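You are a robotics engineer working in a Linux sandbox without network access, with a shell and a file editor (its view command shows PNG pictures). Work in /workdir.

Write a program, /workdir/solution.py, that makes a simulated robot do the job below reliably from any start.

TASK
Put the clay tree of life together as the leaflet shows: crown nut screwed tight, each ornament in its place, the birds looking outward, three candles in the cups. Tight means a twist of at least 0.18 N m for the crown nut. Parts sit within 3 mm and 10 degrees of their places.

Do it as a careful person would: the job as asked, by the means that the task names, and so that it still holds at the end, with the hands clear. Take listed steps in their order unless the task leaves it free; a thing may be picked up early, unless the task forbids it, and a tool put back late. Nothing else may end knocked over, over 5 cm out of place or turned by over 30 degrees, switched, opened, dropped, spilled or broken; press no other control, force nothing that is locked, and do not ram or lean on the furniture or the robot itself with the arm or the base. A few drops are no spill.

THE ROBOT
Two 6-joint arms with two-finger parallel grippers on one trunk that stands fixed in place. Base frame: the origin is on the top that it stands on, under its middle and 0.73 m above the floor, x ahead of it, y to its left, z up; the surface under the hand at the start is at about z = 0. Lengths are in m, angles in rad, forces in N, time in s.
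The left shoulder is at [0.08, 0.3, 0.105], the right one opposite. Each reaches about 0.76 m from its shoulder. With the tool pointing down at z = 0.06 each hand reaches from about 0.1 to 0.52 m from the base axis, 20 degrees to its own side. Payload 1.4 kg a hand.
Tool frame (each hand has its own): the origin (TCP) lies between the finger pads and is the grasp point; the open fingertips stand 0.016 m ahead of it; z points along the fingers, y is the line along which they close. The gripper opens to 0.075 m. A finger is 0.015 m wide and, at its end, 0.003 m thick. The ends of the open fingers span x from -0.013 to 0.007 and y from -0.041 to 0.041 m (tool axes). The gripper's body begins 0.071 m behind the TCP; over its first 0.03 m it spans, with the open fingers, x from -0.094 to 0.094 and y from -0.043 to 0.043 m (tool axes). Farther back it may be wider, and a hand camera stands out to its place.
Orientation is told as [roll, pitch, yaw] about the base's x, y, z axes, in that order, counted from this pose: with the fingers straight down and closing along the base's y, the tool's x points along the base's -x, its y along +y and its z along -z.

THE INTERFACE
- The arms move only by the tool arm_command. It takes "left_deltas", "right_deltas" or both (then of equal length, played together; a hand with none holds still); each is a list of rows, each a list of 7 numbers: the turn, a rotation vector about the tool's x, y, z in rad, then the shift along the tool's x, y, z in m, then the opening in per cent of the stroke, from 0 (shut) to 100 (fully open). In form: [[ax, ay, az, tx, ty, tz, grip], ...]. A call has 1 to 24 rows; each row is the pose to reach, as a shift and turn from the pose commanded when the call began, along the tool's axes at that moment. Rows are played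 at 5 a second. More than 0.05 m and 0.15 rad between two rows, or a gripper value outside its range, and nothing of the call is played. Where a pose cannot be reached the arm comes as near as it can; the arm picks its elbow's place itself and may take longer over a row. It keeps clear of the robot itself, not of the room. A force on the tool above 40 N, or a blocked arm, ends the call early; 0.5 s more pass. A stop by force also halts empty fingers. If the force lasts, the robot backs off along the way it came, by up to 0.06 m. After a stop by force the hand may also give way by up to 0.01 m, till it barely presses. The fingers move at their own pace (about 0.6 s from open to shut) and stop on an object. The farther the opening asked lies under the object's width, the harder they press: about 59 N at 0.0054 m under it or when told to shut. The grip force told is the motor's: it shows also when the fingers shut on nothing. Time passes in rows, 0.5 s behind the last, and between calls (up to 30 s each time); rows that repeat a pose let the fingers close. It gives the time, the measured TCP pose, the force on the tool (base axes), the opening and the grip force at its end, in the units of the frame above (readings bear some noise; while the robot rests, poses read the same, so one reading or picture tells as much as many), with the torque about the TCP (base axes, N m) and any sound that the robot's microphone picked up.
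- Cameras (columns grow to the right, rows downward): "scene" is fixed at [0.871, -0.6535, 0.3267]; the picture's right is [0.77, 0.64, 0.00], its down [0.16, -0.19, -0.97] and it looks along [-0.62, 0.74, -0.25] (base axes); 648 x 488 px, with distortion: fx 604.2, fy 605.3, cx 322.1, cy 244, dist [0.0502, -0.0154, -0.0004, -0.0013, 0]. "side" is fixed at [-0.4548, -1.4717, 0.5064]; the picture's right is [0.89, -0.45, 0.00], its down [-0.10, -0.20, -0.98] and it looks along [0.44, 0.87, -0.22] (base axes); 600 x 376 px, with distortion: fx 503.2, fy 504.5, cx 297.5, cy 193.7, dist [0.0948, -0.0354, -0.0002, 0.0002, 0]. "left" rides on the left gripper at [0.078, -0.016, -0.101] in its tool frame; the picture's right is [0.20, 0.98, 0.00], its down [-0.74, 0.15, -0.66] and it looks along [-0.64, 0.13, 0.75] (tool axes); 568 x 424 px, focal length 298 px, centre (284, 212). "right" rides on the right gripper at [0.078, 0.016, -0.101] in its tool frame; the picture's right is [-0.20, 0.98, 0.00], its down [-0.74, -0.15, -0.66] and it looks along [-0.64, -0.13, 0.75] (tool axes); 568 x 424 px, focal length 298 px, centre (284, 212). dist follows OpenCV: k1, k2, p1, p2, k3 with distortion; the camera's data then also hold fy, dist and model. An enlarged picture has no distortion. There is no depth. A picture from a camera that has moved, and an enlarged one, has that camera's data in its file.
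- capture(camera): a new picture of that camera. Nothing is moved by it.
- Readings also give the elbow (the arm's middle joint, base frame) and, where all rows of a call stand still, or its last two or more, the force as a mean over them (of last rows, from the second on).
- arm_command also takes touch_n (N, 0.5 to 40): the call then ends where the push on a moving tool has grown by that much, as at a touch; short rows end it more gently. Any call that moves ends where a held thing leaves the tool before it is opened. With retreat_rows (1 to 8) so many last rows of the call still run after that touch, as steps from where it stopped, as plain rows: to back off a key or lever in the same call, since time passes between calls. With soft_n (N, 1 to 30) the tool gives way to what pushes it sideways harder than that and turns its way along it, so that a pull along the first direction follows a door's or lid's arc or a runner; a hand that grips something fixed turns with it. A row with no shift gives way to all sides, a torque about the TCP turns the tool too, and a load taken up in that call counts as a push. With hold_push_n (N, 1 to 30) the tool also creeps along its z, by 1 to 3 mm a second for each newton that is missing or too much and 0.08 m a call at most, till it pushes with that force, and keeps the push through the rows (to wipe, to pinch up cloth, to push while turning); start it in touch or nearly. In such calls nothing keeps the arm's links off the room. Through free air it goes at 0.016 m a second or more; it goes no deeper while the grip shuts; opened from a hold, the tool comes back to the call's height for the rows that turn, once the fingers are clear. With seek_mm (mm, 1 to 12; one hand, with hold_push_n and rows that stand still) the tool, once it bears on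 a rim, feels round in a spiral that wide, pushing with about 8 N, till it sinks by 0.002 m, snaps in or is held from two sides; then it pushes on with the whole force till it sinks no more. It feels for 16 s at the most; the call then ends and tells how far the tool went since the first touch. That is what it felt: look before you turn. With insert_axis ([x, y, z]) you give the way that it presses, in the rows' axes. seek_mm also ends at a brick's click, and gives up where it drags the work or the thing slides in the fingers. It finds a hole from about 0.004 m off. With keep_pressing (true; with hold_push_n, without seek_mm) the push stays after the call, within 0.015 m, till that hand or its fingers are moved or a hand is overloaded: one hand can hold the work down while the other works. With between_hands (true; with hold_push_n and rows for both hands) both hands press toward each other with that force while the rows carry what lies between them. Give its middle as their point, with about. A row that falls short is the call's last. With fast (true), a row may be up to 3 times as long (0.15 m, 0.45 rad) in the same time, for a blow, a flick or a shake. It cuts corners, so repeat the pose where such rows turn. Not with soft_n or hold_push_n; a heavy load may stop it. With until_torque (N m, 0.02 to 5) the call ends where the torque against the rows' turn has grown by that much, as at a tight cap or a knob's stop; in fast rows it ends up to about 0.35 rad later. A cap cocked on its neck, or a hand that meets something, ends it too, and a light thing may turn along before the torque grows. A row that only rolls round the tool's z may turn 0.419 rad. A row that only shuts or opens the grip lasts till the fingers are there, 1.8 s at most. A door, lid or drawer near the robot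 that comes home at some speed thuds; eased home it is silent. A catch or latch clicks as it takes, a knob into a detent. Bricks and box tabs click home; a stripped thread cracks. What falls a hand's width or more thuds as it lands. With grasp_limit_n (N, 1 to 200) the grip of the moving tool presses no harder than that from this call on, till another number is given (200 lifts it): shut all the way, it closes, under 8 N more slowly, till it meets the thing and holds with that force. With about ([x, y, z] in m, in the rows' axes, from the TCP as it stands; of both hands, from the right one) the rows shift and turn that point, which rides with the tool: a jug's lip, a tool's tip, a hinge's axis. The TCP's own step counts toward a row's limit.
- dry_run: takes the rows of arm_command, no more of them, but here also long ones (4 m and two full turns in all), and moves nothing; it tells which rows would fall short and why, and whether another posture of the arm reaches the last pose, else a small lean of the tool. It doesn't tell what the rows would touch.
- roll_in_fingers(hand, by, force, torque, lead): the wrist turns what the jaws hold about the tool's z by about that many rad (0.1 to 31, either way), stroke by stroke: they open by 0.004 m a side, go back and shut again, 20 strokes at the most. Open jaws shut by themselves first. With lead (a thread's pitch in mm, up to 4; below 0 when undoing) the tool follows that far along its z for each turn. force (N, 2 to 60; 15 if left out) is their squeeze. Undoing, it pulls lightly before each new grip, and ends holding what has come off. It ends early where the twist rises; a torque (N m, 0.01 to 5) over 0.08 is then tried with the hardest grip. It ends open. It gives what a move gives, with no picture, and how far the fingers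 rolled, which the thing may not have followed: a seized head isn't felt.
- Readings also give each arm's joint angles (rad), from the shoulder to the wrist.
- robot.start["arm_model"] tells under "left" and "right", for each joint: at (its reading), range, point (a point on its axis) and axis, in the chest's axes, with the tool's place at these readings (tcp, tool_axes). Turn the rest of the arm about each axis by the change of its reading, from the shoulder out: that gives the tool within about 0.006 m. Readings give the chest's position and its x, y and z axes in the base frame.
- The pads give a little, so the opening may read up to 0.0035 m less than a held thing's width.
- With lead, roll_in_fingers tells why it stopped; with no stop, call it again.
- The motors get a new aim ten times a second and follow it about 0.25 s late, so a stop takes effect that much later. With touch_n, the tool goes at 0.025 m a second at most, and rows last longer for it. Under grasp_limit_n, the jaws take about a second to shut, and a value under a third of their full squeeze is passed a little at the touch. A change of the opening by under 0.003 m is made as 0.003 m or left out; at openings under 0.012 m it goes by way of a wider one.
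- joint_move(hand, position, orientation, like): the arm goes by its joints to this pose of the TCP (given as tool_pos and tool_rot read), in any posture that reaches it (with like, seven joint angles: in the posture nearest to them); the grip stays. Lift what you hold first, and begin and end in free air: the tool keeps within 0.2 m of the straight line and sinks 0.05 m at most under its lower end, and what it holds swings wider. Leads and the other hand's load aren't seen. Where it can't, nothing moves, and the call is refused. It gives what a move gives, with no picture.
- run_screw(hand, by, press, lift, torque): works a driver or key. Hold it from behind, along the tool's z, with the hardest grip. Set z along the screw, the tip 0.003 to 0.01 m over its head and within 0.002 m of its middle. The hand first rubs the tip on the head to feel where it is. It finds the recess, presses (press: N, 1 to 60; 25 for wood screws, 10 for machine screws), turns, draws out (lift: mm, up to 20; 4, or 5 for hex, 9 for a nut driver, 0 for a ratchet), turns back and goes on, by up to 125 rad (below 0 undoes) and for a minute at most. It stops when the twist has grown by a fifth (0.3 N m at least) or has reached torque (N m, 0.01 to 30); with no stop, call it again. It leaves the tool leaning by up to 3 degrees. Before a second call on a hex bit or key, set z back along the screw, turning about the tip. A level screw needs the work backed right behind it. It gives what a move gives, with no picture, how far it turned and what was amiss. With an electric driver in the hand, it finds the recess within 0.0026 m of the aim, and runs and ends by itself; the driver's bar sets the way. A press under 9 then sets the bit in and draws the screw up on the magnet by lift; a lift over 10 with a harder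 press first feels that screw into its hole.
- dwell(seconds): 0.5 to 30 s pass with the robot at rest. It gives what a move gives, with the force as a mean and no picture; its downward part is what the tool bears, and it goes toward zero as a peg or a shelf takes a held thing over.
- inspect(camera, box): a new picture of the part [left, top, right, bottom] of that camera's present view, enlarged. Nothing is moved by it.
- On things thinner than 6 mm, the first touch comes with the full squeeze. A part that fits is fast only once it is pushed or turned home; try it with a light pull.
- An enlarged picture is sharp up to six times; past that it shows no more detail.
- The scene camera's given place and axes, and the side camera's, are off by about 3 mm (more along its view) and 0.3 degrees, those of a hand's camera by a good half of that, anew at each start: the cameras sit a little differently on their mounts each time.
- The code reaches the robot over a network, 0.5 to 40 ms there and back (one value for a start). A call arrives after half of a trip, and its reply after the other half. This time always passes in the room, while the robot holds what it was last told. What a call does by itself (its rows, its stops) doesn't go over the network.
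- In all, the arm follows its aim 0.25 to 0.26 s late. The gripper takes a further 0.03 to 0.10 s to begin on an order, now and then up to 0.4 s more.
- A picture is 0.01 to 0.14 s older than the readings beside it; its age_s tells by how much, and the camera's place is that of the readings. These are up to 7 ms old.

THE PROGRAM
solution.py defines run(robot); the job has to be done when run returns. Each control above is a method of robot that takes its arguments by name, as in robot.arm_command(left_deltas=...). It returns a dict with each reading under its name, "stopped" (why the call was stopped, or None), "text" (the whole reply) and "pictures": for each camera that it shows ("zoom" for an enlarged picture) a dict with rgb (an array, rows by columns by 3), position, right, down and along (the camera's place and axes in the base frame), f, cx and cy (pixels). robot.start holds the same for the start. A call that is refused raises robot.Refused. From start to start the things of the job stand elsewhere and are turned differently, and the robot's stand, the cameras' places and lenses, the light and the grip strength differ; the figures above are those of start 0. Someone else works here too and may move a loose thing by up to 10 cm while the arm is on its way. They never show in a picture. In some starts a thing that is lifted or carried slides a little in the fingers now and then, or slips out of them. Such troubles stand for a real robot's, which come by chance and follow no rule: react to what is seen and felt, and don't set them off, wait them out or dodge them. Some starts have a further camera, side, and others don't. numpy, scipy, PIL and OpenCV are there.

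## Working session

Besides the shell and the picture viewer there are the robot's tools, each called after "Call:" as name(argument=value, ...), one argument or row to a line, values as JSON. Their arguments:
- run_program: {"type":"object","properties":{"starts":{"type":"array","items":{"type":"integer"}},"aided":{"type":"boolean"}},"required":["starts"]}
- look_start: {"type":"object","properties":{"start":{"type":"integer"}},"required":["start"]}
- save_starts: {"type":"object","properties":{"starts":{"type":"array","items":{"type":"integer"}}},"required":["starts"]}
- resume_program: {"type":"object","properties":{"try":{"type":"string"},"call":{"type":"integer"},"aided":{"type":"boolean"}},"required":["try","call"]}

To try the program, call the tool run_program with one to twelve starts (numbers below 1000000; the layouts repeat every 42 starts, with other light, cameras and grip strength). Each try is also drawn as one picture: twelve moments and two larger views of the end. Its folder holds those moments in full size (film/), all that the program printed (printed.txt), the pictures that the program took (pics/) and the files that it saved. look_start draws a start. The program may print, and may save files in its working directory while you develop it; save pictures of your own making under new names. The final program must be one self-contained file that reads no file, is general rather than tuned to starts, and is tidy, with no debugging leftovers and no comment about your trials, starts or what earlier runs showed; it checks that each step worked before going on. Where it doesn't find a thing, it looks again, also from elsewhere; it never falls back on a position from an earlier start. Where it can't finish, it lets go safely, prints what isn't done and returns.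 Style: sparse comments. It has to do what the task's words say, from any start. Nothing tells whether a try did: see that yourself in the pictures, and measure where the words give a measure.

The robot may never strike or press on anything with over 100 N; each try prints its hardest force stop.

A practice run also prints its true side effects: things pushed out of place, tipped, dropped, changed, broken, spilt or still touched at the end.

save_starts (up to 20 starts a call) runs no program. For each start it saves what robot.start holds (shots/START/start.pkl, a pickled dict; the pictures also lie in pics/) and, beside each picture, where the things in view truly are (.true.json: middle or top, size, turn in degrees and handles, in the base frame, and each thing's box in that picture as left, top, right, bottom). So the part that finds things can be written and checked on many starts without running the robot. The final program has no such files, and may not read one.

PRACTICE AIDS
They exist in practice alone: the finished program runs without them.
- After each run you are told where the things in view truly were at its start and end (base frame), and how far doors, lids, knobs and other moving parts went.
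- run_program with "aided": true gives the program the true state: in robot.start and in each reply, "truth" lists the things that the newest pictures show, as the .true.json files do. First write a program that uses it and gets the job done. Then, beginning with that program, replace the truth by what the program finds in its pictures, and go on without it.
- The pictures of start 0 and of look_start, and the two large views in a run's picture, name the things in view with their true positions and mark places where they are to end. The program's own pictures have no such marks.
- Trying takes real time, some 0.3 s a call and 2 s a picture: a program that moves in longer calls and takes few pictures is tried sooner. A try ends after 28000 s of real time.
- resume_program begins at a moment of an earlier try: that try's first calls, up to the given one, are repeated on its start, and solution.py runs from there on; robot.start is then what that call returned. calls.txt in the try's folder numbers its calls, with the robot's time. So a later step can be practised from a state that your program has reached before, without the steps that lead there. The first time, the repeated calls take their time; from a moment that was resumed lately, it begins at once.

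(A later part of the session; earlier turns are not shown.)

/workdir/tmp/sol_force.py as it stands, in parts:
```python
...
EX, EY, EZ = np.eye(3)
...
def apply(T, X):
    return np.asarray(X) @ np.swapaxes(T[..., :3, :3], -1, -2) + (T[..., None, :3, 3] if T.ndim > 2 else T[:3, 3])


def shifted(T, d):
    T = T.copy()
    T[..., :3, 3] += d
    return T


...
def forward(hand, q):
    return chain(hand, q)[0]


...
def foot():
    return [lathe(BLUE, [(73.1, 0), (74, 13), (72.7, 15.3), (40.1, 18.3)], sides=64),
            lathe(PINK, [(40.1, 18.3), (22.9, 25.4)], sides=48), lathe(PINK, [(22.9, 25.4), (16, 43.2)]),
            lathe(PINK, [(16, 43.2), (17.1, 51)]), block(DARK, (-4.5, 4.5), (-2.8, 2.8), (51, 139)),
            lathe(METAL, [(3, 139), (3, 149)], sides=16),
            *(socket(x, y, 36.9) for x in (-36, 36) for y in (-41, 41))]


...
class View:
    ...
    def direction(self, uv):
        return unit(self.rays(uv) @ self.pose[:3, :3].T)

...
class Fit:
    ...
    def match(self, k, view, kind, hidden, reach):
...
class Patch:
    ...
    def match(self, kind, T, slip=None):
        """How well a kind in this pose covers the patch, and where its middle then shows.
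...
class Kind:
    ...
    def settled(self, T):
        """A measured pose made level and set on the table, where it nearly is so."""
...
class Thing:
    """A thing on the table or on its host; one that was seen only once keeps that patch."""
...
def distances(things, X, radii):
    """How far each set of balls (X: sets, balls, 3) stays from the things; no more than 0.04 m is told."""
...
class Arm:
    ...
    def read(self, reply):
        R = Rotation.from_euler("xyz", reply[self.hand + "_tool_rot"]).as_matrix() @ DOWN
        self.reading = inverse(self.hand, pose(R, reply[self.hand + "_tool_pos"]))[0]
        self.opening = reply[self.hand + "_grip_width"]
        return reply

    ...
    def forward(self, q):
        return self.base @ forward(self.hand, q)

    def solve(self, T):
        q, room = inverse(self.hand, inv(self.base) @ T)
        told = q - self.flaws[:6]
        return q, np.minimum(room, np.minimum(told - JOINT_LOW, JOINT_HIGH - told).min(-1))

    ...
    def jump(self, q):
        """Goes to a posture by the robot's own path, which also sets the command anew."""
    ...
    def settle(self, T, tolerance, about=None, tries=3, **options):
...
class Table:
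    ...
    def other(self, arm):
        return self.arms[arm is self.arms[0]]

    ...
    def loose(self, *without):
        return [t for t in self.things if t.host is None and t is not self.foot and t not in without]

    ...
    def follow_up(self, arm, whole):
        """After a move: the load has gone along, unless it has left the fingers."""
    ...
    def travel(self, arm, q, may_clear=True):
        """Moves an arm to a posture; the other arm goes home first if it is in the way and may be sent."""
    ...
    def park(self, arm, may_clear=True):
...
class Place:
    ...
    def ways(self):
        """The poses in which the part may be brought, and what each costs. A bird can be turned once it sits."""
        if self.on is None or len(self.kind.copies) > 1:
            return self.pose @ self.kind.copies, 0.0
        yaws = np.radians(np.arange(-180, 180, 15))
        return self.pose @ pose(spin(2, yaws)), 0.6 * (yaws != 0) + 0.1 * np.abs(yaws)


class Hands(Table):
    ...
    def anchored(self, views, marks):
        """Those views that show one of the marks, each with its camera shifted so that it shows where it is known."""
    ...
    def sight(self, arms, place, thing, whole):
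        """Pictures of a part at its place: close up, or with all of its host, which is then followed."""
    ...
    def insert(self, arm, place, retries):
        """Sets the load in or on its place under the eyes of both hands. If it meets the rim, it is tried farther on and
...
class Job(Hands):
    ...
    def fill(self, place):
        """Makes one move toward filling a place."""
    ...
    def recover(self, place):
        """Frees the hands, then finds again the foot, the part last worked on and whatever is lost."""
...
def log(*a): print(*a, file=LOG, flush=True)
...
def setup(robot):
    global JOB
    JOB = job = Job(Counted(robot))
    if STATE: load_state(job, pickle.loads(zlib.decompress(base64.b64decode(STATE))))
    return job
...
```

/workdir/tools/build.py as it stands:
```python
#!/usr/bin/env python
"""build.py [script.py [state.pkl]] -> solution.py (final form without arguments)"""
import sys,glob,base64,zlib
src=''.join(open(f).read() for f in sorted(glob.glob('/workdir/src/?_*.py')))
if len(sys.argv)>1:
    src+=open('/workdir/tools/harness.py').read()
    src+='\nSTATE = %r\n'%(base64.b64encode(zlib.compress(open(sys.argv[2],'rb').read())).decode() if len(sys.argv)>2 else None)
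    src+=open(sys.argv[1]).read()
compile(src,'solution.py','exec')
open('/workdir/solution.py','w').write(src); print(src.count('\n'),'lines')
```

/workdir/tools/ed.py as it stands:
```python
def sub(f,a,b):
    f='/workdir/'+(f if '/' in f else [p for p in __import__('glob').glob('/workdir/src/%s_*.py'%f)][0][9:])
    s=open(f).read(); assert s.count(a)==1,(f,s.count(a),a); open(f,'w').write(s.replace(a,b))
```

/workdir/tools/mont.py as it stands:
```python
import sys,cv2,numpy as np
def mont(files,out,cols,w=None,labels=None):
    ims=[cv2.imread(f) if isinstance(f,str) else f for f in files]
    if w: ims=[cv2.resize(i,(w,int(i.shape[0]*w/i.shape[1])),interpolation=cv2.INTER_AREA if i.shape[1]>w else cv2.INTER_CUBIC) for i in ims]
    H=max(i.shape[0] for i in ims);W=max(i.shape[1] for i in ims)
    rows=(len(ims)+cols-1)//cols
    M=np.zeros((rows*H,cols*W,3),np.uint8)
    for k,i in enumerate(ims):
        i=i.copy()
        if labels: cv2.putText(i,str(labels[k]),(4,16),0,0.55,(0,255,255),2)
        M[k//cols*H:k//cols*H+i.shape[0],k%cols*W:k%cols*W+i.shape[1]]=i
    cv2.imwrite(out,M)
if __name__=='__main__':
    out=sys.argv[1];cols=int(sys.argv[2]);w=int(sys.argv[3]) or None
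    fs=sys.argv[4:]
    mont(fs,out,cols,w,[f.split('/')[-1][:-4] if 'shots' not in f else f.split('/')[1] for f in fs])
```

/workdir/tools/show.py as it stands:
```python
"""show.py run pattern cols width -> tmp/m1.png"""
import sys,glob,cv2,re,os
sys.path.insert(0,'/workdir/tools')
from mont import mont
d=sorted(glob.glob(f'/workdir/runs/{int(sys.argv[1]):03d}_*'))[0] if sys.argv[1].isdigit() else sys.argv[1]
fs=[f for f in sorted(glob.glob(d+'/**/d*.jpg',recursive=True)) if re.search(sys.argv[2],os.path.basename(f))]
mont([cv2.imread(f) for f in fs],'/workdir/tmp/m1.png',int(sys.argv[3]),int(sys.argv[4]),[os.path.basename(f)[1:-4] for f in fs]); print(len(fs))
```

```bash
cd /workdir && sed -n 85,99p runs/046_start1162/log.txt | cut -c1-220; echo; grep -h "!! STOP\|!! REACH" runs/04[0-6]_*/log.txt runs/03[6-9]_*/log.txt | sed 's/[0-9]\+ //' | cut -c1-110 | sed 's/[0-9.]\+/N/g' | sort | uniq -c | sort -rn | head; 
cat > tmp/t31.py <<'EOF'
import re,glob,collections
c=collections.Counter(); tot=collections.Counter()
for f in sorted(glob.glob('runs/04[0-6]_*/log.txt')+glob.glob('runs/03[6-9]_*/log.txt')):
    L=open(f).read().split('\n')
    for i,l in enumerate(L):
        if '!! STOP' in l or '!! REACH' in l:
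            nxt=[m for m in L[i+1:i+3]]
            if not any('TROUBLE' in m for m in nxt): print(f.split('/')[1],l[:150],'| before:',L[i-1][:60].strip(),'| after:',nxt[0][:60].strip())
EOF
python tmp/t31.py | cut -c1-330 | head -60
```

```text
  carry foot [411.   69.2  74.5] tilt 0 left cost 0.78 w 5.6 in part 30 on table 30 -> foot [312.  12.  -0.] [call 106 t 175 real 281]
       locate foot 1 0.73 deg [0.1 0.1 0. ] mm [-0.2  0.5  0. ] d51 c109
       locate foot 2 0.76 deg [-0.   0.2  0.2] mm [ 0.2  1.2 -0.2] d52 c111
       locate foot 2 0.77 deg [-0.   0.  -0.1] mm [-0.1  0.2  0.2] d53 c115
    pinch 5.6 -> 5.8 50.9
    bear 25.0 off [-10.4   6.3  -5.5] tilt 2.1 F [-2.3, 1.6, -7.9] w 5.8
       fit_load foot 1 0.79 deg [ 0.1 -0.  -0. ] mm [ 0.2  0.2 -0.7] d54 c118
       fit_load foot 1 0.78 deg [ 0.1  0.  -0. ] mm [ 0.1  0.1 -0.5] d55 c118
    set_down [call 118 t 199 real 303]
       fit_load foot 1 0.83 deg [-0.2 -0.  -0. ] mm [ 0.3 -0.2 -0.5] d56 c120
       fit_load foot 1 0.83 deg [-0.2 -0.1  0. ] mm [ 0.2 -0.1 -0.3] d57 c120
    bear 7.0 off [0.1 0.7 1.8] tilt 0.1 F [-0.3, 0.3, -8.0] w 5.8
   !! REACH 125 left hand out of reach, approached as far as the arm can: row 1 (row 1: the arm can't take that pose from this posture; short by 0.0 m and 0.052 rad)
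       locate foot 1 0.86 deg [-0.1 -0.1  0.2] mm [0.8 0.4 1. ] d58 c127
STAND_FOOT foot [call 127 t 211 real 320]

     16    !! STOP stopped in row N (right hand): the force on the tool changed by as much as was asked; the commanded
     16    !! REACH left hand out of reach, approached as far as the arm can: row N (row N: the arm would meet the rob
     13    !! STOP stopped in row N (left hand): the force on the tool changed by as much as was asked; the commanded 
     10    !! REACH right hand out of reach, approached as far as the arm can: row N (row N: the arm would meet the ro
      3    !! STOP stopped in row N (right hand): the held thing left the tool; the commanded pose is now the measured
      2    !! REACH right hand out of reach, approached as far as the arm can: row N (row N: the arm would meet the 
      2    !! REACH right hand out of reach, approached as far as the arm can: row N (row N: the arm can't take that p
      2    !! REACH left hand out of reach, approached as far as the arm can: row N (row N: the arm can't take that po
      1    !! STOP stopped in row N (right hand): the held thing left the tool; the commanded pose is now the measure
      1    !! REACH right hand out of reach, approached as far as the arm can: row N (row N: the arm would meet the ot
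036_start158    !! REACH 146 right hand out of reach, approached as far as the arm can: row 1 (row 1: the arm can't take that pose from this posture; short by 0.0  | before: bear 7.0 off [-0.6 -0.6 -0.4] tilt 0.3 F [2.1, 1.3, -7.5 | after: locate foot 1 0.75 deg [-0.  -0.2  0.1] mm [-2.7 -2.9
036_start158    !! STOP 217 stopped in row 5 (left hand): the force on the tool changed by as much as was asked; the commanded pose now lies on the row's line, as  | before: bear 7.0 off [-0.6 -0.3 -0.4] tilt 0.2 F [-0.2, 1.3, 0.5 | after: search [call 219 t 323 real 373]
036_start47    !! STOP 481 stopped in row 4 (right hand): the force on the tool changed by as much as was asked; the commanded pose now lies on the row's line, as | before: bear 7.0 off [-0.   0.2 -1.3] tilt 0.1 F [-0.9, -0.3, 1. | after: search [call 483 t 663 real 839]
036_start61    !! STOP 710 stopped in row 5 (right hand): the held thing left the tool; the commanded pose is now the measured one | before: bear 7.0 off [0.8 1.4 0.6] tilt 0.2 F [-1.6, -1.8, -0.1] | after: search [call 712 t 1004 real 1746]
036_start72    !! STOP 126 stopped in row 5 (right hand): the force on the tool changed by as much as was asked; the commanded pose now lies on the row's line, as | before: bear 7.0 off [-0.3  0.6  0.1] tilt 0.3 F [-0.2, 0.4, 0.9 | after: search [call 128 t 202 real 262]
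036_start83    !! STOP 263 stopped in row 5 (left hand): the force on the tool changed by as much as was asked; the commanded pose now lies on the row's line, as  | before: bear 7.0 off [-1.3 -1.1 -0.1] tilt 0.3 F [0.3, 0.7, 0.2] | after: search [call 265 t 385 real 466]
037_start70    !! REACH 163 left hand out of reach, approached as far as the arm can: row 1 (row 1: the arm can't take that pose from this posture; short by 0.0 m | before: bear 7.0 off [ 0.9 -0.2  0.5] tilt 0.3 F [1.2, -0.5, -7. | after: locate foot 1 0.84 deg [0.3 0.1 0.2] mm [-0.6  3.4  0
037_start79    !! STOP 333 stopped in row 5 (right hand): the force on the tool changed by as much as was asked; the commanded pose now lies on the row's line, as | before: bear 7.0 off [ 0.3  1.  -1. ] tilt 0.2 F [0.4, -0.3, 0.7 | after: search [call 335 t 592 real 771]
037_start79    !! STOP 697 stopped in row 5 (right hand): the force on the tool changed by as much as was asked; the commanded pose now lies on the row's line, as | before: bear 7.0 off [-0.  -1.6 -0.3] tilt 0.3 F [0.4, -0.4, 0.9 | after: search [call 699 t 1047 real 1320]
037_start86    !! STOP 406 stopped in row 4 (left hand): the force on the tool changed by as much as was asked; the commanded pose now lies on the row's line, as  | before: bear 7.0 off [-0.4  0.7 -1. ] tilt 0.1 F [-0.1, -0.4, 0. | after: search [call 408 t 668 real 843]
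039_start105    !! STOP 243 stopped in row 5 (right hand): the force on the tool changed by as much as was asked; the commanded pose now lies on the row's line, as | before: bear 7.0 off [ 0.5  0.2 -0.9] tilt 0.4 F [0.2, 0.6, 0.2] | after: search [call 245 t 409 real 577]
039_start107    !! STOP 476 stopped in row 4 (right hand): the force on the tool changed by as much as was asked; the commanded pose now lies on the row's line, as | before: bear 7.0 off [-0.6 -0.  -0.3] tilt 0.2 F [-0.5, 0.4, 1.1 | after: check [call 478 t 738 real 906]
039_start50    !! STOP 724 stopped in row 4 (left hand): the force on the tool changed by as much as was asked; the commanded pose now lies on the row's line, as  | before: bear 7.0 off [ 0.9  0.6 -0.7] tilt 0.1 F [0.9, 1.0, 0.1] | after: search [call 726 t 1120 real 1887]
039_start56    !! REACH 345 left hand out of reach, approached as far as the arm can: row 2 (row 2: the arm would meet the robot's body; short by 0.005 m and 0.0  | before: bear 7.0 off [-0.1  1.1 -0.6] tilt 0.2 F [0.0, 0.8, 0.3] | after: search [call 347 t 495 real 673]
039_start91    !! STOP 387 stopped in row 5 (right hand): the force on the tool changed by as much as was asked; the commanded pose now lies on the row's line, as | before: bear 7.0 off [ 0.4  0.6 -0.6] tilt 0.0 F [-0.2, 0.0, 0.8 | after: locate candle 1 0.88 deg [ 0.2 -0.1 -0. ] mm [-0.5 -0
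039_start94    !! REACH 143 right hand out of reach, approached as far as the arm can: row 1 (row 1: the arm can't take that pose from this posture; short by 0.0  | before: bear 7.0 off [ 0.3 -0.5  0.1] tilt 0.2 F [-0.9, -0.2, -8 | after: locate foot 1 0.78 deg [ 0.  -0.1 -0.2] mm [ 0.1 -3.1
039_start94    !! STOP 696 stopped in row 5 (left hand): the force on the tool changed by as much as was asked; the commanded pose now lies on the row's line, as  | before: bear 7.0 off [-0.1  0.1 -0.4] tilt 0.0 F [-1.0, -0.8, 0. | after: search [call 698 t 1042 real 1848]
040_start113    !! STOP 273 stopped in row 5 (left hand): the force on the tool changed by as much as was asked; the commanded pose now lies on the row's line, as  | before: bear 7.0 off [-0.3  1.8 -0.7] tilt 0.5 F [0.1, 0.2, 0.9] | after: search [call 275 t 386 real 477]
040_start117    !! STOP 550 stopped in row 4 (left hand): the force on the tool changed by as much as was asked; the commanded pose now lies on the row's line, as  | before: bear 7.0 off [-0.8  0.7 -0.7] tilt 0.3 F [0.4, -0.7, 0.3 | after: search [call 552 t 1047 real 1377]
040_start139    !! STOP 161 stopped in row 5 (right hand): the force on the tool changed by as much as was asked; the commanded pose now lies on the row's line, as | before: bear 7.0 off [0.3 0.9 0.4] tilt 0.2 F [1.2, 0.7, -6.4] w | after: locate foot 1 0.78 deg [ 0.1 -0.  -0.1] mm [-1.2 -0.1
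040_start139    !! STOP 865 stopped in row 5 (right hand): the force on the tool changed by as much as was asked; the commanded pose now lies on the row's line, as | before: bear 7.0 off [-0.1  0.8 -0.3] tilt 0.2 F [0.2, -0.7, 0.2 | after: search [call 867 t 1238 real 1651]
040_start87    !! STOP 671 stopped in row 4 (right hand): the force on the tool changed by as much as was asked; the commanded pose now lies on the row's line, as | before: bear 7.0 off [-0.3  0.1 -0.8] tilt 0.2 F [0.2, -0.3, 0.1 | after: search [call 673 t 901 real 1379]
041_start110    !! STOP 493 stopped in row 5 (left hand): the force on the tool changed by as much as was asked; the commanded pose now lies on the row's line, as  | before: bear 7.0 off [-1.1  1.3  0.2] tilt 0.7 F [0.3, -0.1, 0.0 | after: locate candle 1 0.91 deg [-0.1 -0.1  0. ] mm [-1.   1
041_start115    !! REACH 191 left hand out of reach, approached as far as the arm can: row 1 (row 1: the arm would meet the robot's body; short by 0.003 m and 0.01 | before: locate pomegranate 2 0.65 deg [ 0.1  0.  -0.1] mm [-0 | after: pinch 28.0 -> 26.8 24.8
041_start51    !! REACH 206 left hand out of reach, approached as far as the arm can: row 1 (row 1: the arm would meet the robot's body; short by 0.003 m and 0.01 | before: locate cactus 2 0.53 deg [-0.1  0.1  0. ] mm [ 0.2 -0 | after: pinch 24.5 -> 24.1 21.9
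045_start643    !! STOP 152 stopped in row 5 (right hand): the force on the tool changed by as much as was asked; the commanded pose now lies on the row's line, as | before: bear 7.0 off [-0.5 -1.1 -0.9] tilt 0.1 F [1.8, 0.6, -6.1 | after: locate foot 1 0.79 deg [ 0.   0.1 -0.1] mm [-2.5 -0.8
045_start643    !! STOP 848 stopped in row 5 (right hand): the force on the tool changed by as much as was asked; the commanded pose now lies on the row's line, as | before: bear 7.0 off [-0.5  0.1 -1. ] tilt 0.2 F [-0.7, -0.1, -0 | after: search [call 850 t 1246 real 2227]
045_start686    !! STOP 314 stopped in row 5 (left hand): the force on the tool changed by as much as was asked; the commanded pose now lies on the row's line, as  | before: bear 7.0 off [-0.9 -0.2 -0.3] tilt 0.2 F [0.2, -1.3, 0.4 | after: search [call 316 t 463 real 726]
045_start729    !! STOP 702 stopped in row 4 (left hand): the force on the tool changed by as much as was asked; the commanded pose now lies on the row's line, as  | before: bear 7.0 off [0.4 0.1 1. ] tilt 0.2 F [-0.3, -0.2, 1.5] | after: search [call 704 t 1104 real 2034]
045_start773    !! STOP 746 stopped in row 5 (left hand): the force on the tool changed by as much as was asked; the commanded pose now lies on the row's line, as  | before: bear 7.0 off [-0.8  0.3 -0.5] tilt 0.1 F [0.5, -0.5, 0.5 | after: search [call 748 t 1119 real 1953]
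046_start1075    !! STOP 176 stopped in row 5 (right hand): the force on the tool changed by as much as was asked; the commanded pose now lies on the row's line, as | before: bear 7.0 off [-0.5 -0.  -0.9] tilt 0.1 F [1.3, 1.7, -7.0 | after: locate foot 1 0.81 deg [ 0.  -0.1  0.2] mm [-1.6 -1.2
046_start1075    !! STOP 797 stopped in row 4 (left hand): the force on the tool changed by as much as was asked; the commanded pose now lies on the row's line, as  | before: bear 7.0 off [-0.7 -0.1 -0.5] tilt 0.1 F [-0.2, -0.4, 0. | after: search [call 799 t 1260 real 2008]
046_start1119    !! STOP 149 stopped in row 5 (right hand): the force on the tool changed by as much as was asked; the commanded pose now lies on the row's line, as | before: bear 7.0 off [-0.6 -0.9 -1.6] tilt 0.5 F [-0.7, 1.0, 0.8 | after: locate candle 1 0.9 deg [-0.1  0.   0. ] mm [-1.7 -1.
046_start1162    !! REACH 125 left hand out of reach, approached as far as the arm can: row 1 (row 1: the arm can't take that pose from this posture; short by 0.0 m | before: bear 7.0 off [0.1 0.7 1.8] tilt 0.1 F [-0.3, 0.3, -8.0] | after: locate foot 1 0.86 deg [-0.1 -0.1  0.2] mm [0.8 0.4 1
046_start1205    !! STOP 254 stopped in row 5 (left hand): the force on the tool changed by as much as was asked; the commanded pose now lies on the row's line, as  | before: bear 7.0 off [-0.9  0.4 -0.6] tilt 0.1 F [-0.1, 0.8, 0.6 | after: search [call 256 t 380 real 562]
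046_start1248    !! STOP 132 stopped in row 5 (right hand): the force on the tool changed by as much as was asked; the commanded pose now lies on the row's line, as | before: bear 7.0 off [ 0.2  1.6 -0.3] tilt 0.2 F [0.9, -1.1, 0.7 | after: search [call 134 t 243 real 365]
046_start1292    !! STOP 153 stopped in row 5 (right hand): the force on the tool changed by as much as was asked; the commanded pose now lies on the row's line, as | before: bear 7.0 off [-1.  -1.5 -0.6] tilt 0.4 F [-0.7, -1.6, -8 | after: locate foot 1 0.78 deg [ 0.  -0.1  0.3] mm [-1.5 -2.3
```

```bash
cd /workdir && cat > tmp/t32.py <<'EOF'
import re,glob,collections
c=collections.Counter(); tot=collections.Counter(); ev=[]
for f in sorted(glob.glob('runs/04[0-6]_*/log.txt')):
    L=open(f).read().split('\n'); ins=False
    for i,l in enumerate(L):
        if l.startswith('  carry'): name=l.split('->')[1].split('[')[0].strip(); ins=False
        if l.startswith('    post'): n=int(l.split()[1]); ins=True; first=None; last=None
        m=re.match(r'\s+fit_load .*? (\d) ([\d.]+) deg.* c(\d+)',l)
        if m and ins and m.group(3)!=last:
            last=m.group(3); k=int(m.group(1))
            if first is None: first=k; tot['first',n,k]+=1
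            else:
                tot['later',n,first,k]+=1
                if k<first: ev.append((f.split('/')[1],name,last))
print(tot)
for e in ev: print(e)
EOF
python tmp/t32.py | head -60
```

```text
Counter({('later', 2, 2, 2): 1290, ('first', 2, 2): 523, ('later', 2, 2, 1): 56, ('later', 1, 1, 1): 40, ('first', 1, 1): 8, ('later', 2, 1, 1): 2, ('first', 2, 1): 1})
('040_start113', 'long bough', '301')
('040_start113', 'long bough', '308')
('040_start117', 'long bough', '470')
('040_start117', 'long bough', '474')
('040_start117', 'teal bird', '956')
('040_start139', 'long bough', '340')
('040_start139', 'long bough', '345')
('040_start139', 'teal bird', '814')
('040_start43', 'yellow bird', '768')
('040_start54', 'long bough', '289')
('040_start54', 'long bough', '294')
('040_start87', 'long bough', '285')
('040_start87', 'long bough', '292')
('040_start99', 'long bough', '283')
('040_start99', 'long bough', '288')
('041_start102', 'long bough', '266')
('041_start102', 'long bough', '272')
('041_start115', 'long bough', '362')
('041_start115', 'long bough', '369')
('041_start122', 'long bough', '328')
('041_start122', 'long bough', '335')
('041_start124', 'long bough', '285')
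('041_start124', 'long bough', '290')
('041_start142', 'long bough', '316')
('041_start142', 'long bough', '320')
('041_start159', 'long bough', '521')
('041_start159', 'long bough', '526')
('041_start51', 'long bough', '283')
('041_start51', 'long bough', '288')
('045_start557', 'long bough', '321')
('045_start557', 'long bough', '326')
('045_start557', 'teal bird', '747')
('045_start557', 'yellow bird', '844')
('045_start600', 'long bough', '265')
('045_start600', 'long bough', '271')
('045_start643', 'long bough', '316')
('045_start643', 'long bough', '319')
('045_start643', 'long bough', '324')
('045_start643', 'teal bird', '796')
('045_start686', 'long bough', '259')
('045_start686', 'long bough', '264')
('045_start729', 'long bough', '336')
('045_start729', 'long bough', '340')
('045_start773', 'long bough', '332')
('045_start773', 'long bough', '338')
('046_start1075', 'long bough', '417')
('046_start1075', 'long bough', '424')
('046_start1162', 'front right pomegranate', '213')
('046_start1162', 'front right pomegranate', '216')
('046_start1162', 'front right pomegranate', '223')
('046_start1205', 'long bough', '282')
('046_start1205', 'long bough', '289')
('046_start1248', 'long bough', '369')
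('046_start1248', 'long bough', '376')
('046_start1292', 'long bough', '330')
('046_start1292', 'long bough', '335')
```

```bash
cd /workdir && grep -h "!! STOP" runs/046_start1292/log.txt | head -2; grep -h "!! REACH" runs/046_start1292/log.txt runs/036_start158/log.txt runs/039_start94/log.txt | head; sed -n 118,128p runs/046_start1162/calls.txt; grep -n -A14 "REACH 146" runs/036_start158/log.txt | cut -c1-200 | head -5;  grep -n "bear 18.8" runs/036_start158/log.txt runs/039_start94/log.txt | cut -c1-120 | head -30
```

```text
   !! STOP 153 stopped in row 5 (right hand): the force on the tool changed by as much as was asked; the commanded pose now lies on the row's line, as far along as the tool got
   !! REACH 375 right hand out of reach, approached as far as the arm can: row 2 (row 2: the arm would meet the robot's body; short by 0.011 m and 0.017 rad)
   !! REACH 399 right hand out of reach, approached as far as the arm can: row 1 (row 1: the arm would meet the robot's body; short by 0.005 m and 0.0 rad)
   !! REACH 421 right hand out of reach, approached as far as the arm can: row 1 (row 1: the arm would meet the robot's body; short by 0.014 m and 0.0 rad)
   !! REACH 436 right hand out of reach, approached as far as the arm can: row 3 (row 3: the arm would meet the robot's body; short by 0.01 m and 0.0 rad)
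   !! REACH 146 right hand out of reach, approached as far as the arm can: row 1 (row 1: the arm can't take that pose from this posture; short by 0.0 m and 0.052 rad)
   !! REACH 190 right hand out of reach, approached as far as the arm can: row 2 (row 2: the arm would meet the other arm; short by 0.009 m and 0.0 rad)
   !! REACH 468 right hand out of reach, approached as far as the arm can: row 2 (row 2: the arm would meet the robot's body; short by 0.009 m and 0.0 rad)
   !! REACH 848 right hand out of reach, approached as far as the arm can: row 13 (row 13: the arm would meet the robot's body; short by 0.007 m and 0.087 rad)
   !! REACH 143 right hand out of reach, approached as far as the arm can: row 1 (row 1: the arm can't take that pose from this posture; short by 0.0 m and 0.052 rad)
   !! REACH 453 right hand out of reach, approached as far as the arm can: row 17 (row 17: the arm would meet the robot's body; short by 0.005 m and 0.052 rad)
118 199.0 s inspect
119 203.3 s arm_command
120 203.3 s inspect
121 204.8 s arm_command
122 205.7 s arm_command
123 206.6 s arm_command
124 208.2 s arm_command
125 209.6 s arm_command
126 211.1 s arm_command
127 211.1 s inspect
128 213.4 s arm_command
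101:   !! REACH 146 right hand out of reach, approached as far as the arm can: row 1 (row 1: the arm can't take that pose from this posture; short by 0.0 m and 0.052 rad)
102-       locate foot 1 0.75 deg [-0.  -0.2  0.1] mm [-2.7 -2.9 -0.4] d61 c148
103-STAND_FOOT foot [call 148 t 228 real 270]
104-FILL front left pomegranate [call 148 t 228 real 270]
105-  carry pomegranate [396.5 240.   22. ] tilt 0 right cost 2.34 w 28.0 in part 50 on table 50 -> front left pomegranate [231.8 -88.3  21.6] [call 148 t 228 real 270]
runs/036_start158/log.txt:119:    bear 18.8 off [-0.5 -3.  -1.8] tilt 0.6 F [-0.1, 1.1, -0.5] w 26.8
runs/036_start158/log.txt:123:    bear 18.8 off [-1.  -0.9 -1.2] tilt 0.4 F [0.0, -0.3, -1.2] w 26.8
runs/036_start158/log.txt:241:    bear 18.8 off [-2.6 -0.6 -1.5] tilt 0.2 F [1.4, -0.5, 0.8] w 27.0
runs/036_start158/log.txt:271:    bear 18.8 off [0.1 0.7 0.5] tilt 0.3 F [0.6, 0.0, 0.4] w 23.8
runs/036_start158/log.txt:301:    bear 18.8 off [-1.1 -0.2 -0. ] tilt 0.0 F [0.0, -0.5, -0.2] w 23.9
runs/036_start158/log.txt:364:    bear 18.8 off [-0.   0.9  0.3] tilt 0.2 F [-0.8, 0.1, 0.2] w 29.6
runs/036_start158/log.txt:405:    bear 18.8 off [0.9 1.4 0.2] tilt 0.3 F [0.2, -0.3, 0.1] w 29.8
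runs/036_start158/log.txt:409:    bear 18.8 off [1.  0.8 1.1] tilt 0.4 F [-0.1, -0.1, -0.7] w 29.8
runs/039_start94/log.txt:146:    bear 18.8 off [ 0.  -1.1  1.7] tilt 0.2 F [-0.2, -0.4, 0.8] w 26.5
runs/039_start94/log.txt:150:    bear 18.8 off [-0.8  0.7 -1.7] tilt 0.2 F [2.1, 2.2, -0.1] w 26.5
runs/039_start94/log.txt:154:    bear 18.8 off [-0.4  0.  -0.8] tilt 0.2 F [0.6, 0.6, -0.7] w 26.5
runs/039_start94/log.txt:184:    bear 18.8 off [ 1.  -1.4  1.4] tilt 0.6 F [0.4, -0.5, 1.2] w 26.9
runs/039_start94/log.txt:214:    bear 18.8 off [-1.   0.9 -1.1] tilt 0.6 F [-0.4, 0.7, -0.3] w 24.2
runs/039_start94/log.txt:244:    bear 18.8 off [-0.6 -0.3  2.3] tilt 0.2 F [-2.7, 1.6, -1.7] w 23.8
runs/039_start94/log.txt:307:    bear 18.8 off [-0.5  0.6  0.5] tilt 0.4 F [1.0, 1.2, 0.2] w 29.6
runs/039_start94/log.txt:337:    bear 18.8 off [-0.5 -0.4  0.1] tilt 0.2 F [0.6, 0.7, 0.3] w 30.0
runs/039_start94/log.txt:341:    bear 18.8 off [-0.2  0.1 -1.3] tilt 0.4 F [1.4, -1.7, 0.4] w 30.0
runs/039_start94/log.txt:345:    bear 18.8 off [-0.5  0.1  0.2] tilt 0.1 F [1.8, -1.2, 1.3] w 30.0
```

```bash
cd /workdir && rm -rf tmp/src_backup_046 && cp -r src tmp/src_backup_046 && cat > tmp/ed47.py <<'EOF'
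import sys; sys.path.insert(0,'tools')
from ed import sub
sub('e','''    """One arm, moved and read in true joints and poses."""
''','''    """One arm, moved and read in true joints and poses. After a stop it is adrift: its command is only roughly known."""
''')
sub('e','''        self.bias, self.sense = np.zeros(6), np.zeros(6)
        self.reply''','''        self.bias, self.sense, self.adrift = np.zeros(6), np.zeros(6), False
        self.reply''')
sub('e','''        self.bias = np.zeros(6)

''','''        self.bias, self.adrift = np.zeros(6), False

''')
sub('e','''                self.aim = forward(self.hand, self.reading + self.bias)
''','''                self.aim, self.adrift = forward(self.hand, self.reading + self.bias), True
''')
sub('g','''                self.park(self.other(arm), False)
                self.travel(arm, arm.home, False)

''','''                self.park(self.other(arm), False)
                self.travel(arm, arm.home, False)
        if arm.adrift:
            arm.jump(arm.home)

''')
sub('g','''        try:
            self.travel(arm, q, may_clear)
        except NoWay:
''','''        try:
            if arm.adrift:
                self.park(arm, may_clear)
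            self.travel(arm, q, may_clear)
        except NoWay:
''')
sub('g','''        """Adds the thing that a patch of a wide picture shows, if it is of one of the kinds."""
''','''        """Adds the thing that a patch of a wide picture shows, if it is of one of the kinds. It may lie on the foot."""
        def clashes(things):
            return np.mean(distances(things, apply(T, kind.balls)[:, None], 0.0) < 0.001) > 0.1

''')
sub('g','''            if score > 0.55 and np.mean(distances(self.things, apply(T, kind.balls)[:, None], 0.0) < 0.001) < 0.1:
                self.things.append(Thing(kind, kind.settled(T), patch))
                return
''','''            if score > 0.55:
                ray = patch.view.direction(patch.middle)
                T = shifted(T, 0.019 * ray / ray[2]) if clashes([self.foot]) else T
                if not clashes(self.things):
                    return self.things.append(Thing(kind, kind.settled(T), patch))
''')
sub('g','''            known = distances(self.things, patch.point[None, None], 0.0)[0] < 0.001
''','''            known = distances(self.loose(), patch.point[None, None], 0.0)[0] < 0.001
''')
sub('h','''        way = ways[np.argmin(cost)]
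        self.travel(arm, arm.solve(shifted(way, place.rise * EZ) @ inv(arm.held))[0])
''','''        way = ways[np.argmin(cost)]
        over = shifted(way, place.rise * EZ) @ inv(arm.held)
        self.travel(arm, arm.solve(over)[0])
        self.follow_up(arm, arm.settle(over, 0.004))
''')
sub('h','''        views = self.anchored(self.sight(arms, place, arm.load, whole), place.marks)
        if not views:
''','''        views = self.anchored(self.sight(arms, place, arm.load, whole), place.marks)
        if len(views) < len(arms) and not whole:
            self.sight(arms, place, arm.load, True)
            views = self.anchored(self.sight(arms, place, arm.load, False), place.marks)
        if not views:
''')
EOF
python tmp/ed47.py && diff -r tmp/src_backup_046 src | head -90
cat > tmp/s_rec.py <<'EOF'

def run(robot):
    job = setup(robot)
    place = job.named['front right pomegranate']
    shaken = True
    for _ in range(8):
        try:
            if shaken: job.recover(place); shaken = False
            if place.part: break
            job.fill(place)
        except Trouble as t: print(t); shaken = True
    print('part', place.part is not None)
EOF
python tools/build.py tmp/s_rec.py runs/046_start1162/state_0228_recover_front_right_pomegranate.pkl
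```

```text
diff -r tmp/src_backup_046/e_arm.py src/e_arm.py
24c24
<     """One arm, moved and read in true joints and poses."""
---
>     """One arm, moved and read in true joints and poses. After a stop it is adrift: its command is only roughly known."""
31c31
<         self.bias, self.sense = np.zeros(6), np.zeros(6)
---
>         self.bias, self.sense, self.adrift = np.zeros(6), np.zeros(6), False
114c114
<         self.bias = np.zeros(6)
---
>         self.bias, self.adrift = np.zeros(6), False
130c130
<                 self.aim = forward(self.hand, self.reading + self.bias)
---
>                 self.aim, self.adrift = forward(self.hand, self.reading + self.bias), True
diff -r tmp/src_backup_046/g_eyes.py src/g_eyes.py
115a116,117
>         if arm.adrift:
>             arm.jump(arm.home)
121a124,125
>             if arm.adrift:
>                 self.park(arm, may_clear)
265c269,272
<         """Adds the thing that a patch of a wide picture shows, if it is of one of the kinds."""
---
>         """Adds the thing that a patch of a wide picture shows, if it is of one of the kinds. It may lie on the foot."""
>         def clashes(things):
>             return np.mean(distances(things, apply(T, kind.balls)[:, None], 0.0) < 0.001) > 0.1
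> 
271,273c278,282
<             if score > 0.55 and np.mean(distances(self.things, apply(T, kind.balls)[:, None], 0.0) < 0.001) < 0.1:
<                 self.things.append(Thing(kind, kind.settled(T), patch))
<                 return
---
>             if score > 0.55:
>                 ray = patch.view.direction(patch.middle)
>                 T = shifted(T, 0.019 * ray / ray[2]) if clashes([self.foot]) else T
>                 if not clashes(self.things):
>                     return self.things.append(Thing(kind, kind.settled(T), patch))
349c358
<             known = distances(self.things, patch.point[None, None], 0.0)[0] < 0.001
---
>             known = distances(self.loose(), patch.point[None, None], 0.0)[0] < 0.001
diff -r tmp/src_backup_046/h_hands.py src/h_hands.py
183c183,185
<         self.travel(arm, arm.solve(shifted(way, place.rise * EZ) @ inv(arm.held))[0])
---
>         over = shifted(way, place.rise * EZ) @ inv(arm.held)
>         self.travel(arm, arm.solve(over)[0])
>         self.follow_up(arm, arm.settle(over, 0.004))
264a267,269
>         if len(views) < len(arms) and not whole:
>             self.sight(arms, place, arm.load, True)
>             views = self.anchored(self.sight(arms, place, arm.load, False), place.marks)
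2681 lines
```

Call:
resume_program(
  try="046_start1162",
  call=228,
)

```text
start 1162: the program ran to its end; ended at 671 s after 187 calls; force stops 0; side effects: none; picture: runs/048_start1162/film.png
truly, at the start (base frame, m): tree foot middle [0.406, 0.073, 0.075], turned -10.0 degrees; long bough middle [0.46, 0.365, 0.031], turned -91.0 degrees; trunk bead middle [0.191, 0.046, 0.018], turned -138.0 degrees; short bough middle [0.161, -0.043, 0.021], turned 161.0 degrees; clay cactus middle [0.388, 0.537, 0.026], turned 168.0 degrees; clay pomegranate middle [0.147, 0.323, 0.02], turned -133.0 degrees; clay flower middle [0.156, 0.477, 0.016], turned -24.0 degrees; clay bird middle [0.551, 0.477, 0.007], turned -68.0 degrees; clay bird middle [0.126, 0.241, 0.007], turned -1.0 degrees; clay flower middle [0.204, 0.185, 0.016], turned 101.0 degrees; clay cactus middle [0.174, 0.135, 0.026], turned -173.0 degrees; clay pomegranate middle [0.319, 0.533, 0.02], turned 56.0 degrees; purple candle middle [0.46, -0.099, 0.034], turned -156.0 degrees; purple candle middle [0.359, -0.084, 0.034], turned 76.0 degrees; purple candle middle [0.448, -0.176, 0.034], turned -75.0 degrees; crown nut middle [0.21, -0.196, 0.017], turned -156.0 degrees
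truly, at the end (base frame, m): tree foot middle [0.297, 0.026, 0.075], turned -113.0 degrees; long bough middle [0.46, 0.365, 0.031], turned -91.0 degrees; trunk bead middle [0.191, 0.046, 0.018], turned -138.0 degrees; short bough middle [0.161, -0.043, 0.021], turned 161.0 degrees; clay cactus middle [0.388, 0.537, 0.026], turned 168.0 degrees; clay pomegranate middle [0.245, 0.01, 0.041], turned -145.0 degrees; clay flower middle [0.156, 0.477, 0.016], turned -24.0 degrees; clay bird middle [0.551, 0.477, 0.007], turned -68.0 degrees; clay bird middle [0.126, 0.241, 0.007], turned -1.0 degrees; clay flower middle [0.204, 0.185, 0.016], turned 101.0 degrees; clay cactus middle [0.174, 0.135, 0.026], turned -173.0 degrees; clay pomegranate middle [0.274, 0.075, 0.041], turned -66.0 degrees; purple candle middle [0.46, -0.099, 0.034], turned -156.0 degrees; purple candle middle [0.359, -0.084, 0.034], turned 76.0 degrees; purple candle middle [0.448, -0.176, 0.034], turned -75.0 degrees; crown nut middle [0.21, -0.196, 0.017], turned -156.0 degrees
the pomegranate is not where it was
the pomegranate is not where it was
part True
```

```bash
cd /workdir && cut -c1-220 runs/048_start1162/log.txt | grep -v "anchored\|follow_host"; python tools/show.py runs/048_start1162 'rec|locate|fit_load' 6 310
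```

```text
RECOVER front right pomegranate [call 230 t 0 real 66]
    find_foot [call 236 t 369 real 78]
      disc 0.84 [304.  24.   0.]
      disc 0.82 [304.  24.   0.]
       spot_foot foot 1 0.67 deg [-0.1 -0.1 -0. ] mm [-0.2  0.3  0.3] d1 c241
    check [call 241 t 375 real 84]
       sits pomegranate 1 0.0 deg [0. 0. 0.] mm [0. 0. 0.] d2 c243
       sits pomegranate 1 0.03 deg [-0.1  1.  -0. ] mm [0.5 0.4 4.3] d3 c245
       sits pomegranate 1 0.03 deg [-0.   0.2  0. ] mm [ 0.1 -0.1 -4.2] d4 c248
    search [call 248 t 392 real 98]
      5 rec1 pomegranate 0.35 [304.4 -21.6  21.9] tilt 1 low -0.1
      6 rec1 pomegranate 0.36 [304.2 -21.6  22. ] tilt 4 low -0.1
      7 rec1 pomegranate 0.55 [302.2 -37.6  13.4] tilt 66 low 0.4
      8 rec1 pomegranate 0.61 [306.2 -21.1  14.8] tilt 94 low 0.1
      9 rec1 pomegranate 0.29 [353.8  70.4  13.2] tilt 68 low 0.1
      10 rec2 pomegranate 0.62 [305.5 -28.2  32. ] tilt 114 low 15.2
      11 rec2 pomegranate 0.30 [320.8 -23.1  24.6] tilt 119 low 7.6
      12 rec2 pomegranate 0.31 [325.1 -21.2  10. ] tilt 146 low -11.5
   searched: missing [] unsure [] [call 267 t 417 real 127]
FILL front right pomegranate [call 267 t 417 real 127]
  carry pomegranate [305.5 -28.2  32. ] tilt 114 left cost 8.37 w 32.0 in part 109 on table 6 -> free spot [449.1  98.1   4.9] [call 267 t 417 real 166]
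       locate pomegranate 1 0.3 deg [ 0.8 -1.6 -3.5] mm [1.3 0.1 1.5] d13 c270
       locate pomegranate 2 0.22 deg [-0.6 -1.  -0.2] mm [1.4 2.2 2. ] d14 c273
  !! TROUBLE Trouble the pomegranate is not where it was ['carry', 'take', '__enter__', 'hand_at', 'locate'] [call 273 t 458 real 197]
RECOVER front right pomegranate [call 275 t 461 real 199]
    find_foot [call 280 t 471 real 206]
      disc 0.87 [296.  24.   0.]
      disc 0.85 [304.  16.   0.]
       spot_foot foot 1 0.73 deg [-0.  -0.  -0.1] mm [-0.2  0.2  0.4] d15 c285
    search [call 285 t 478 real 215]
      16 rec1 pomegranate 0.85 [305.4 -29.1  22. ] tilt 144 low 0.8
      17 rec2 pomegranate 0.80 [303.5 -26.   32.6] tilt 142 low 11.7
   searched: missing [] unsure [] [call 291 t 484 real 225]
FILL front right pomegranate [call 291 t 484 real 225]
  carry pomegranate [303.5 -26.   32.6] tilt 142 right cost 16.47 w 28.0 in part 125 on table 36 -> free spot [466.5  56.1  15.6] [call 291 t 484 real 258]
       locate pomegranate 1 0.57 deg [-3.5 -1.8  2.1] mm [0.5 2.2 2. ] d18 c294
       locate pomegranate 2 0.52 deg [-1.7  1.8  1.5] mm [-0.   0.2 -0.1] d19 c297
       locate pomegranate 2 0.43 deg [ 0.3 -0.5 -0.3] mm [ 0.8  2.3 -0.9] d20 c301
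    pinch 28.0 -> 26.2 25.2
    bear 25.0 off [8.1 7.8 3.4] tilt 2.4 F [0.3, -0.5, -1.9] w 25.6
       fit_load pomegranate 1 0.46 deg [-0.2  1.   0.3] mm [ 2.6  5.1 -1.2] d21 c306
       fit_load pomegranate 1 0.28 deg [ 0.2 -0.2 -0.2] mm [0.2 0.3 0.2] d22 c306
    load off 6.1
    set_down [call 306 t 533 real 302]
       fit_load pomegranate 1 0.62 deg [-0.4 -0.3  0.6] mm [-1.5 -0.7  0.8] d23 c309
       fit_load pomegranate 1 0.53 deg [0.1 0.  0.2] mm [-0.5  0.1  0.2] d24 c309
    bear 7.0 off [-0.7 -0.5 -0.4] tilt 0.2 F [0.1, 0.7, 0.1] w 25.3
    search [call 314 t 546 real 320]
      25 rec1 pomegranate 0.87 [454.5  75.   15. ] tilt 96 low 0.1
      26 rec2 pomegranate 0.85 [455.6  75.7  15. ] tilt 97 low -0.1
   searched: missing [] unsure [] [call 320 t 552 real 328]
FILL front right pomegranate [call 320 t 552 real 328]
  carry pomegranate [455.6  75.7  15.1] tilt 97 left cost 5.99 w 28.0 in part 50 on table 47 -> free spot [469.   61.3   4.9] [call 320 t 552 real 333]
       locate pomegranate 1 0.87 deg [-0.   0.   0.2] mm [-0.4 -2.  -1. ] d27 c323
       locate pomegranate 2 0.74 deg [0. 0. 0.] mm [-0.   0.4  0.3] d28 c326
       locate pomegranate 2 0.65 deg [-0.  -0.   0.1] mm [-0.1  0.8  0.9] d29 c328
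    pinch 28.0 -> 26.6 25.3
    bear 25.0 off [-0.3  2.5 -1.6] tilt 0.4 F [-0.2, -0.8, -1.3] w 26.6
       fit_load pomegranate 1 0.76 deg [-0.2  0.   0.7] mm [1.  1.1 0.3] d30 c332
       fit_load pomegranate 1 0.19 deg [ 0.3  0.1 -0.4] mm [15.2 -1.1 -2. ] d31 c332
    set_down [call 332 t 572 real 356]
       fit_load pomegranate 1 0.77 deg [1.1 0.4 0.1] mm [ 0.6 -0.2 -1.4] d32 c334
       fit_load pomegranate 1 0.75 deg [ 0.8  0.4 -0.1] mm [-0.   0.6 -0.5] d33 c334
    bear 7.0 off [ 0.7  1.  -0.5] tilt 0.4 F [1.0, -0.4, -0.9] w 26.6
    search [call 338 t 581 real 370]
      34 rec1 pomegranate 0.85 [461.9  82.4  12.7] tilt 69 low -0.6
      35 rec2 pomegranate 0.78 [457.9  89.4  15.9] tilt 115 low -0.9
   searched: missing [] unsure [] [call 344 t 586 real 380]
FILL front right pomegranate [call 344 t 586 real 380]
  carry pomegranate [457.9  89.4  16.8] tilt 115 left cost 7.71 w 32.0 in part 104 on table 32 -> free spot [430.1  54.1   4.9] [call 344 t 586 real 389]
       locate pomegranate 1 0.39 deg [ 0.9  1.9 -2.9] mm [-0.5  4.2 -1.1] d36 c346
       locate pomegranate 2 0.29 deg [-0.2 -0.1 -0.1] mm [1.4 1.7 0.2] d37 c350
       locate pomegranate 2 0.27 deg [-0.6  0.1 -0.6] mm [ 2.8  3.2 -1.6] d38 c353
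  !! TROUBLE Trouble the pomegranate is not where it was ['carry', 'take', '__enter__', 'hand_at', 'locate'] [call 353 t 607 real 408]
RECOVER front right pomegranate [call 355 t 610 real 410]
    find_foot [call 359 t 616 real 414]
      disc 0.9 [304.  24.   0.]
      disc 0.87 [304.  24.   0.]
       spot_foot foot 1 0.71 deg [-0.  -0.  -0.1] mm [-0.1  0.1  0.2] d39 c364
    search [call 364 t 622 real 421]
      40 rec1 pomegranate 0.85 [457.6  82.6  12.7] tilt 68 low -0.4
      41 rec2 pomegranate 0.87 [461.3  82.5   9.5] tilt 68 low -3.7
   searched: missing [] unsure [] [call 370 t 629 real 430]
FILL front right pomegranate [call 370 t 629 real 430]
  carry pomegranate [461.3  82.5  13.1] tilt 68 left cost 2.07 w 28.0 in part 30 on table 38 -> front right pomegranate [247.4   8.3  21.6] [call 370 t 629 real 431]
       locate pomegranate 1 0.92 deg [-0.4 -0.2  0.1] mm [-1.1 -0.6 -1. ] d42 c372
       locate pomegranate 2 0.86 deg [-0.2  0.1 -0.5] mm [-1.7 -1.7  0.6] d43 c374
       locate pomegranate 2 0.81 deg [ 0.2 -0.1  0.4] mm [0.5 0.2 0.2] d44 c377
    pinch 28.0 -> 26.6 21.7
    bear 25.0 off [ 0.7 -0.3 -3. ] tilt 0.2 F [0.0, 0.6, -1.8] w 26.6
       fit_load pomegranate 1 0.86 deg [ 0.4 -0.2  0.8] mm [0.8 0.9 0. ] d45 c381
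       fit_load pomegranate 1 0.82 deg [ 0.2 -0.   0.2] mm [0.7 0.7 0. ] d46 c381
    insert [call 381 t 641 real 444]
    post 2 [  97.4 -211.9  111. ] own [ 11.3  19.4 177.7] [call 385 t 655 real 467]
       fit_load pomegranate 2 0.82 deg [-0.9 -0.6  0. ] mm [-1.8  2.3  1.9] d47 c387
    bear 18.8 off [ 0.4 -1.2  1.1] tilt 0.2 F [-0.2, 0.3, 1.1] w 26.6
       fit_load pomegranate 2 0.81 deg [0.4 0.2 0. ] mm [-1.8 -1.7  0.2] d49 c390
    bear 18.8 off [ 0.1  1.1 -0.5] tilt 0.2 F [0.4, -1.7, -0.6] w 26.6
       fit_load pomegranate 2 0.79 deg [-0.1  0.1  0. ] mm [-0.  -0.3 -0.3] d51 c393
    bear 17.3 off [-0.1  0.4  0.4] tilt 0.5 F [-0.2, 0.2, -0.3] w 26.6
    descend [call 396 t 661 real 482]
    bear 10.3 off [1.4 0.6 2.8] tilt 0.8 F [-3.7, 0.1, 7.3] w 26.6
       fit_load pomegranate 2 0.75 deg [-0.1  0.2 -0. ] mm [ 0.2 -0.5  0.5] d53 c399
    bear 6.7 off [0.6 0.6 0.1] tilt 0.2 F [0.3, 0.2, -1.3] w 26.6
    bear 18.8 off [0.1 1.6 0.1] tilt 0.4 F [0.8, -1.0, 0.0] w 26.6
       fit_load pomegranate 2 0.78 deg [0.  0.2 0. ] mm [ 1.2  1.  -1. ] d55 c403
    bear 18.8 off [ 0.1 -0.7 -0.4] tilt 0.4 F [0.4, 2.5, -0.3] w 26.6
       fit_load pomegranate 2 0.77 deg [0.1 0.2 0. ] mm [ 0.2 -0.1  0.1] d57 c406
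    bear 17.3 off [ 0.3 -0.4  0.5] tilt 0.4 F [-0.2, -1.7, -0.6] w 26.6
    descend [call 407 t 666 real 496]
    bear 10.3 off [0.4 0.5 0.1] tilt 0.0 F [0.1, 1.1, -0.4] w 26.6
       fit_load pomegranate 2 0.78 deg [-0.1 -0.4 -0. ] mm [-0.4 -1.2 -0.3] d59 c410
    bear -1.0 off [0.2 0.  1.3] tilt 0.1 F [-1.7, 0.3, 3.1] w 26.6
       sits pomegranate 2 0.89 deg [ 0.3  0.1 -0. ] mm [-0.   0.4  0.5] d61 c415
54
```

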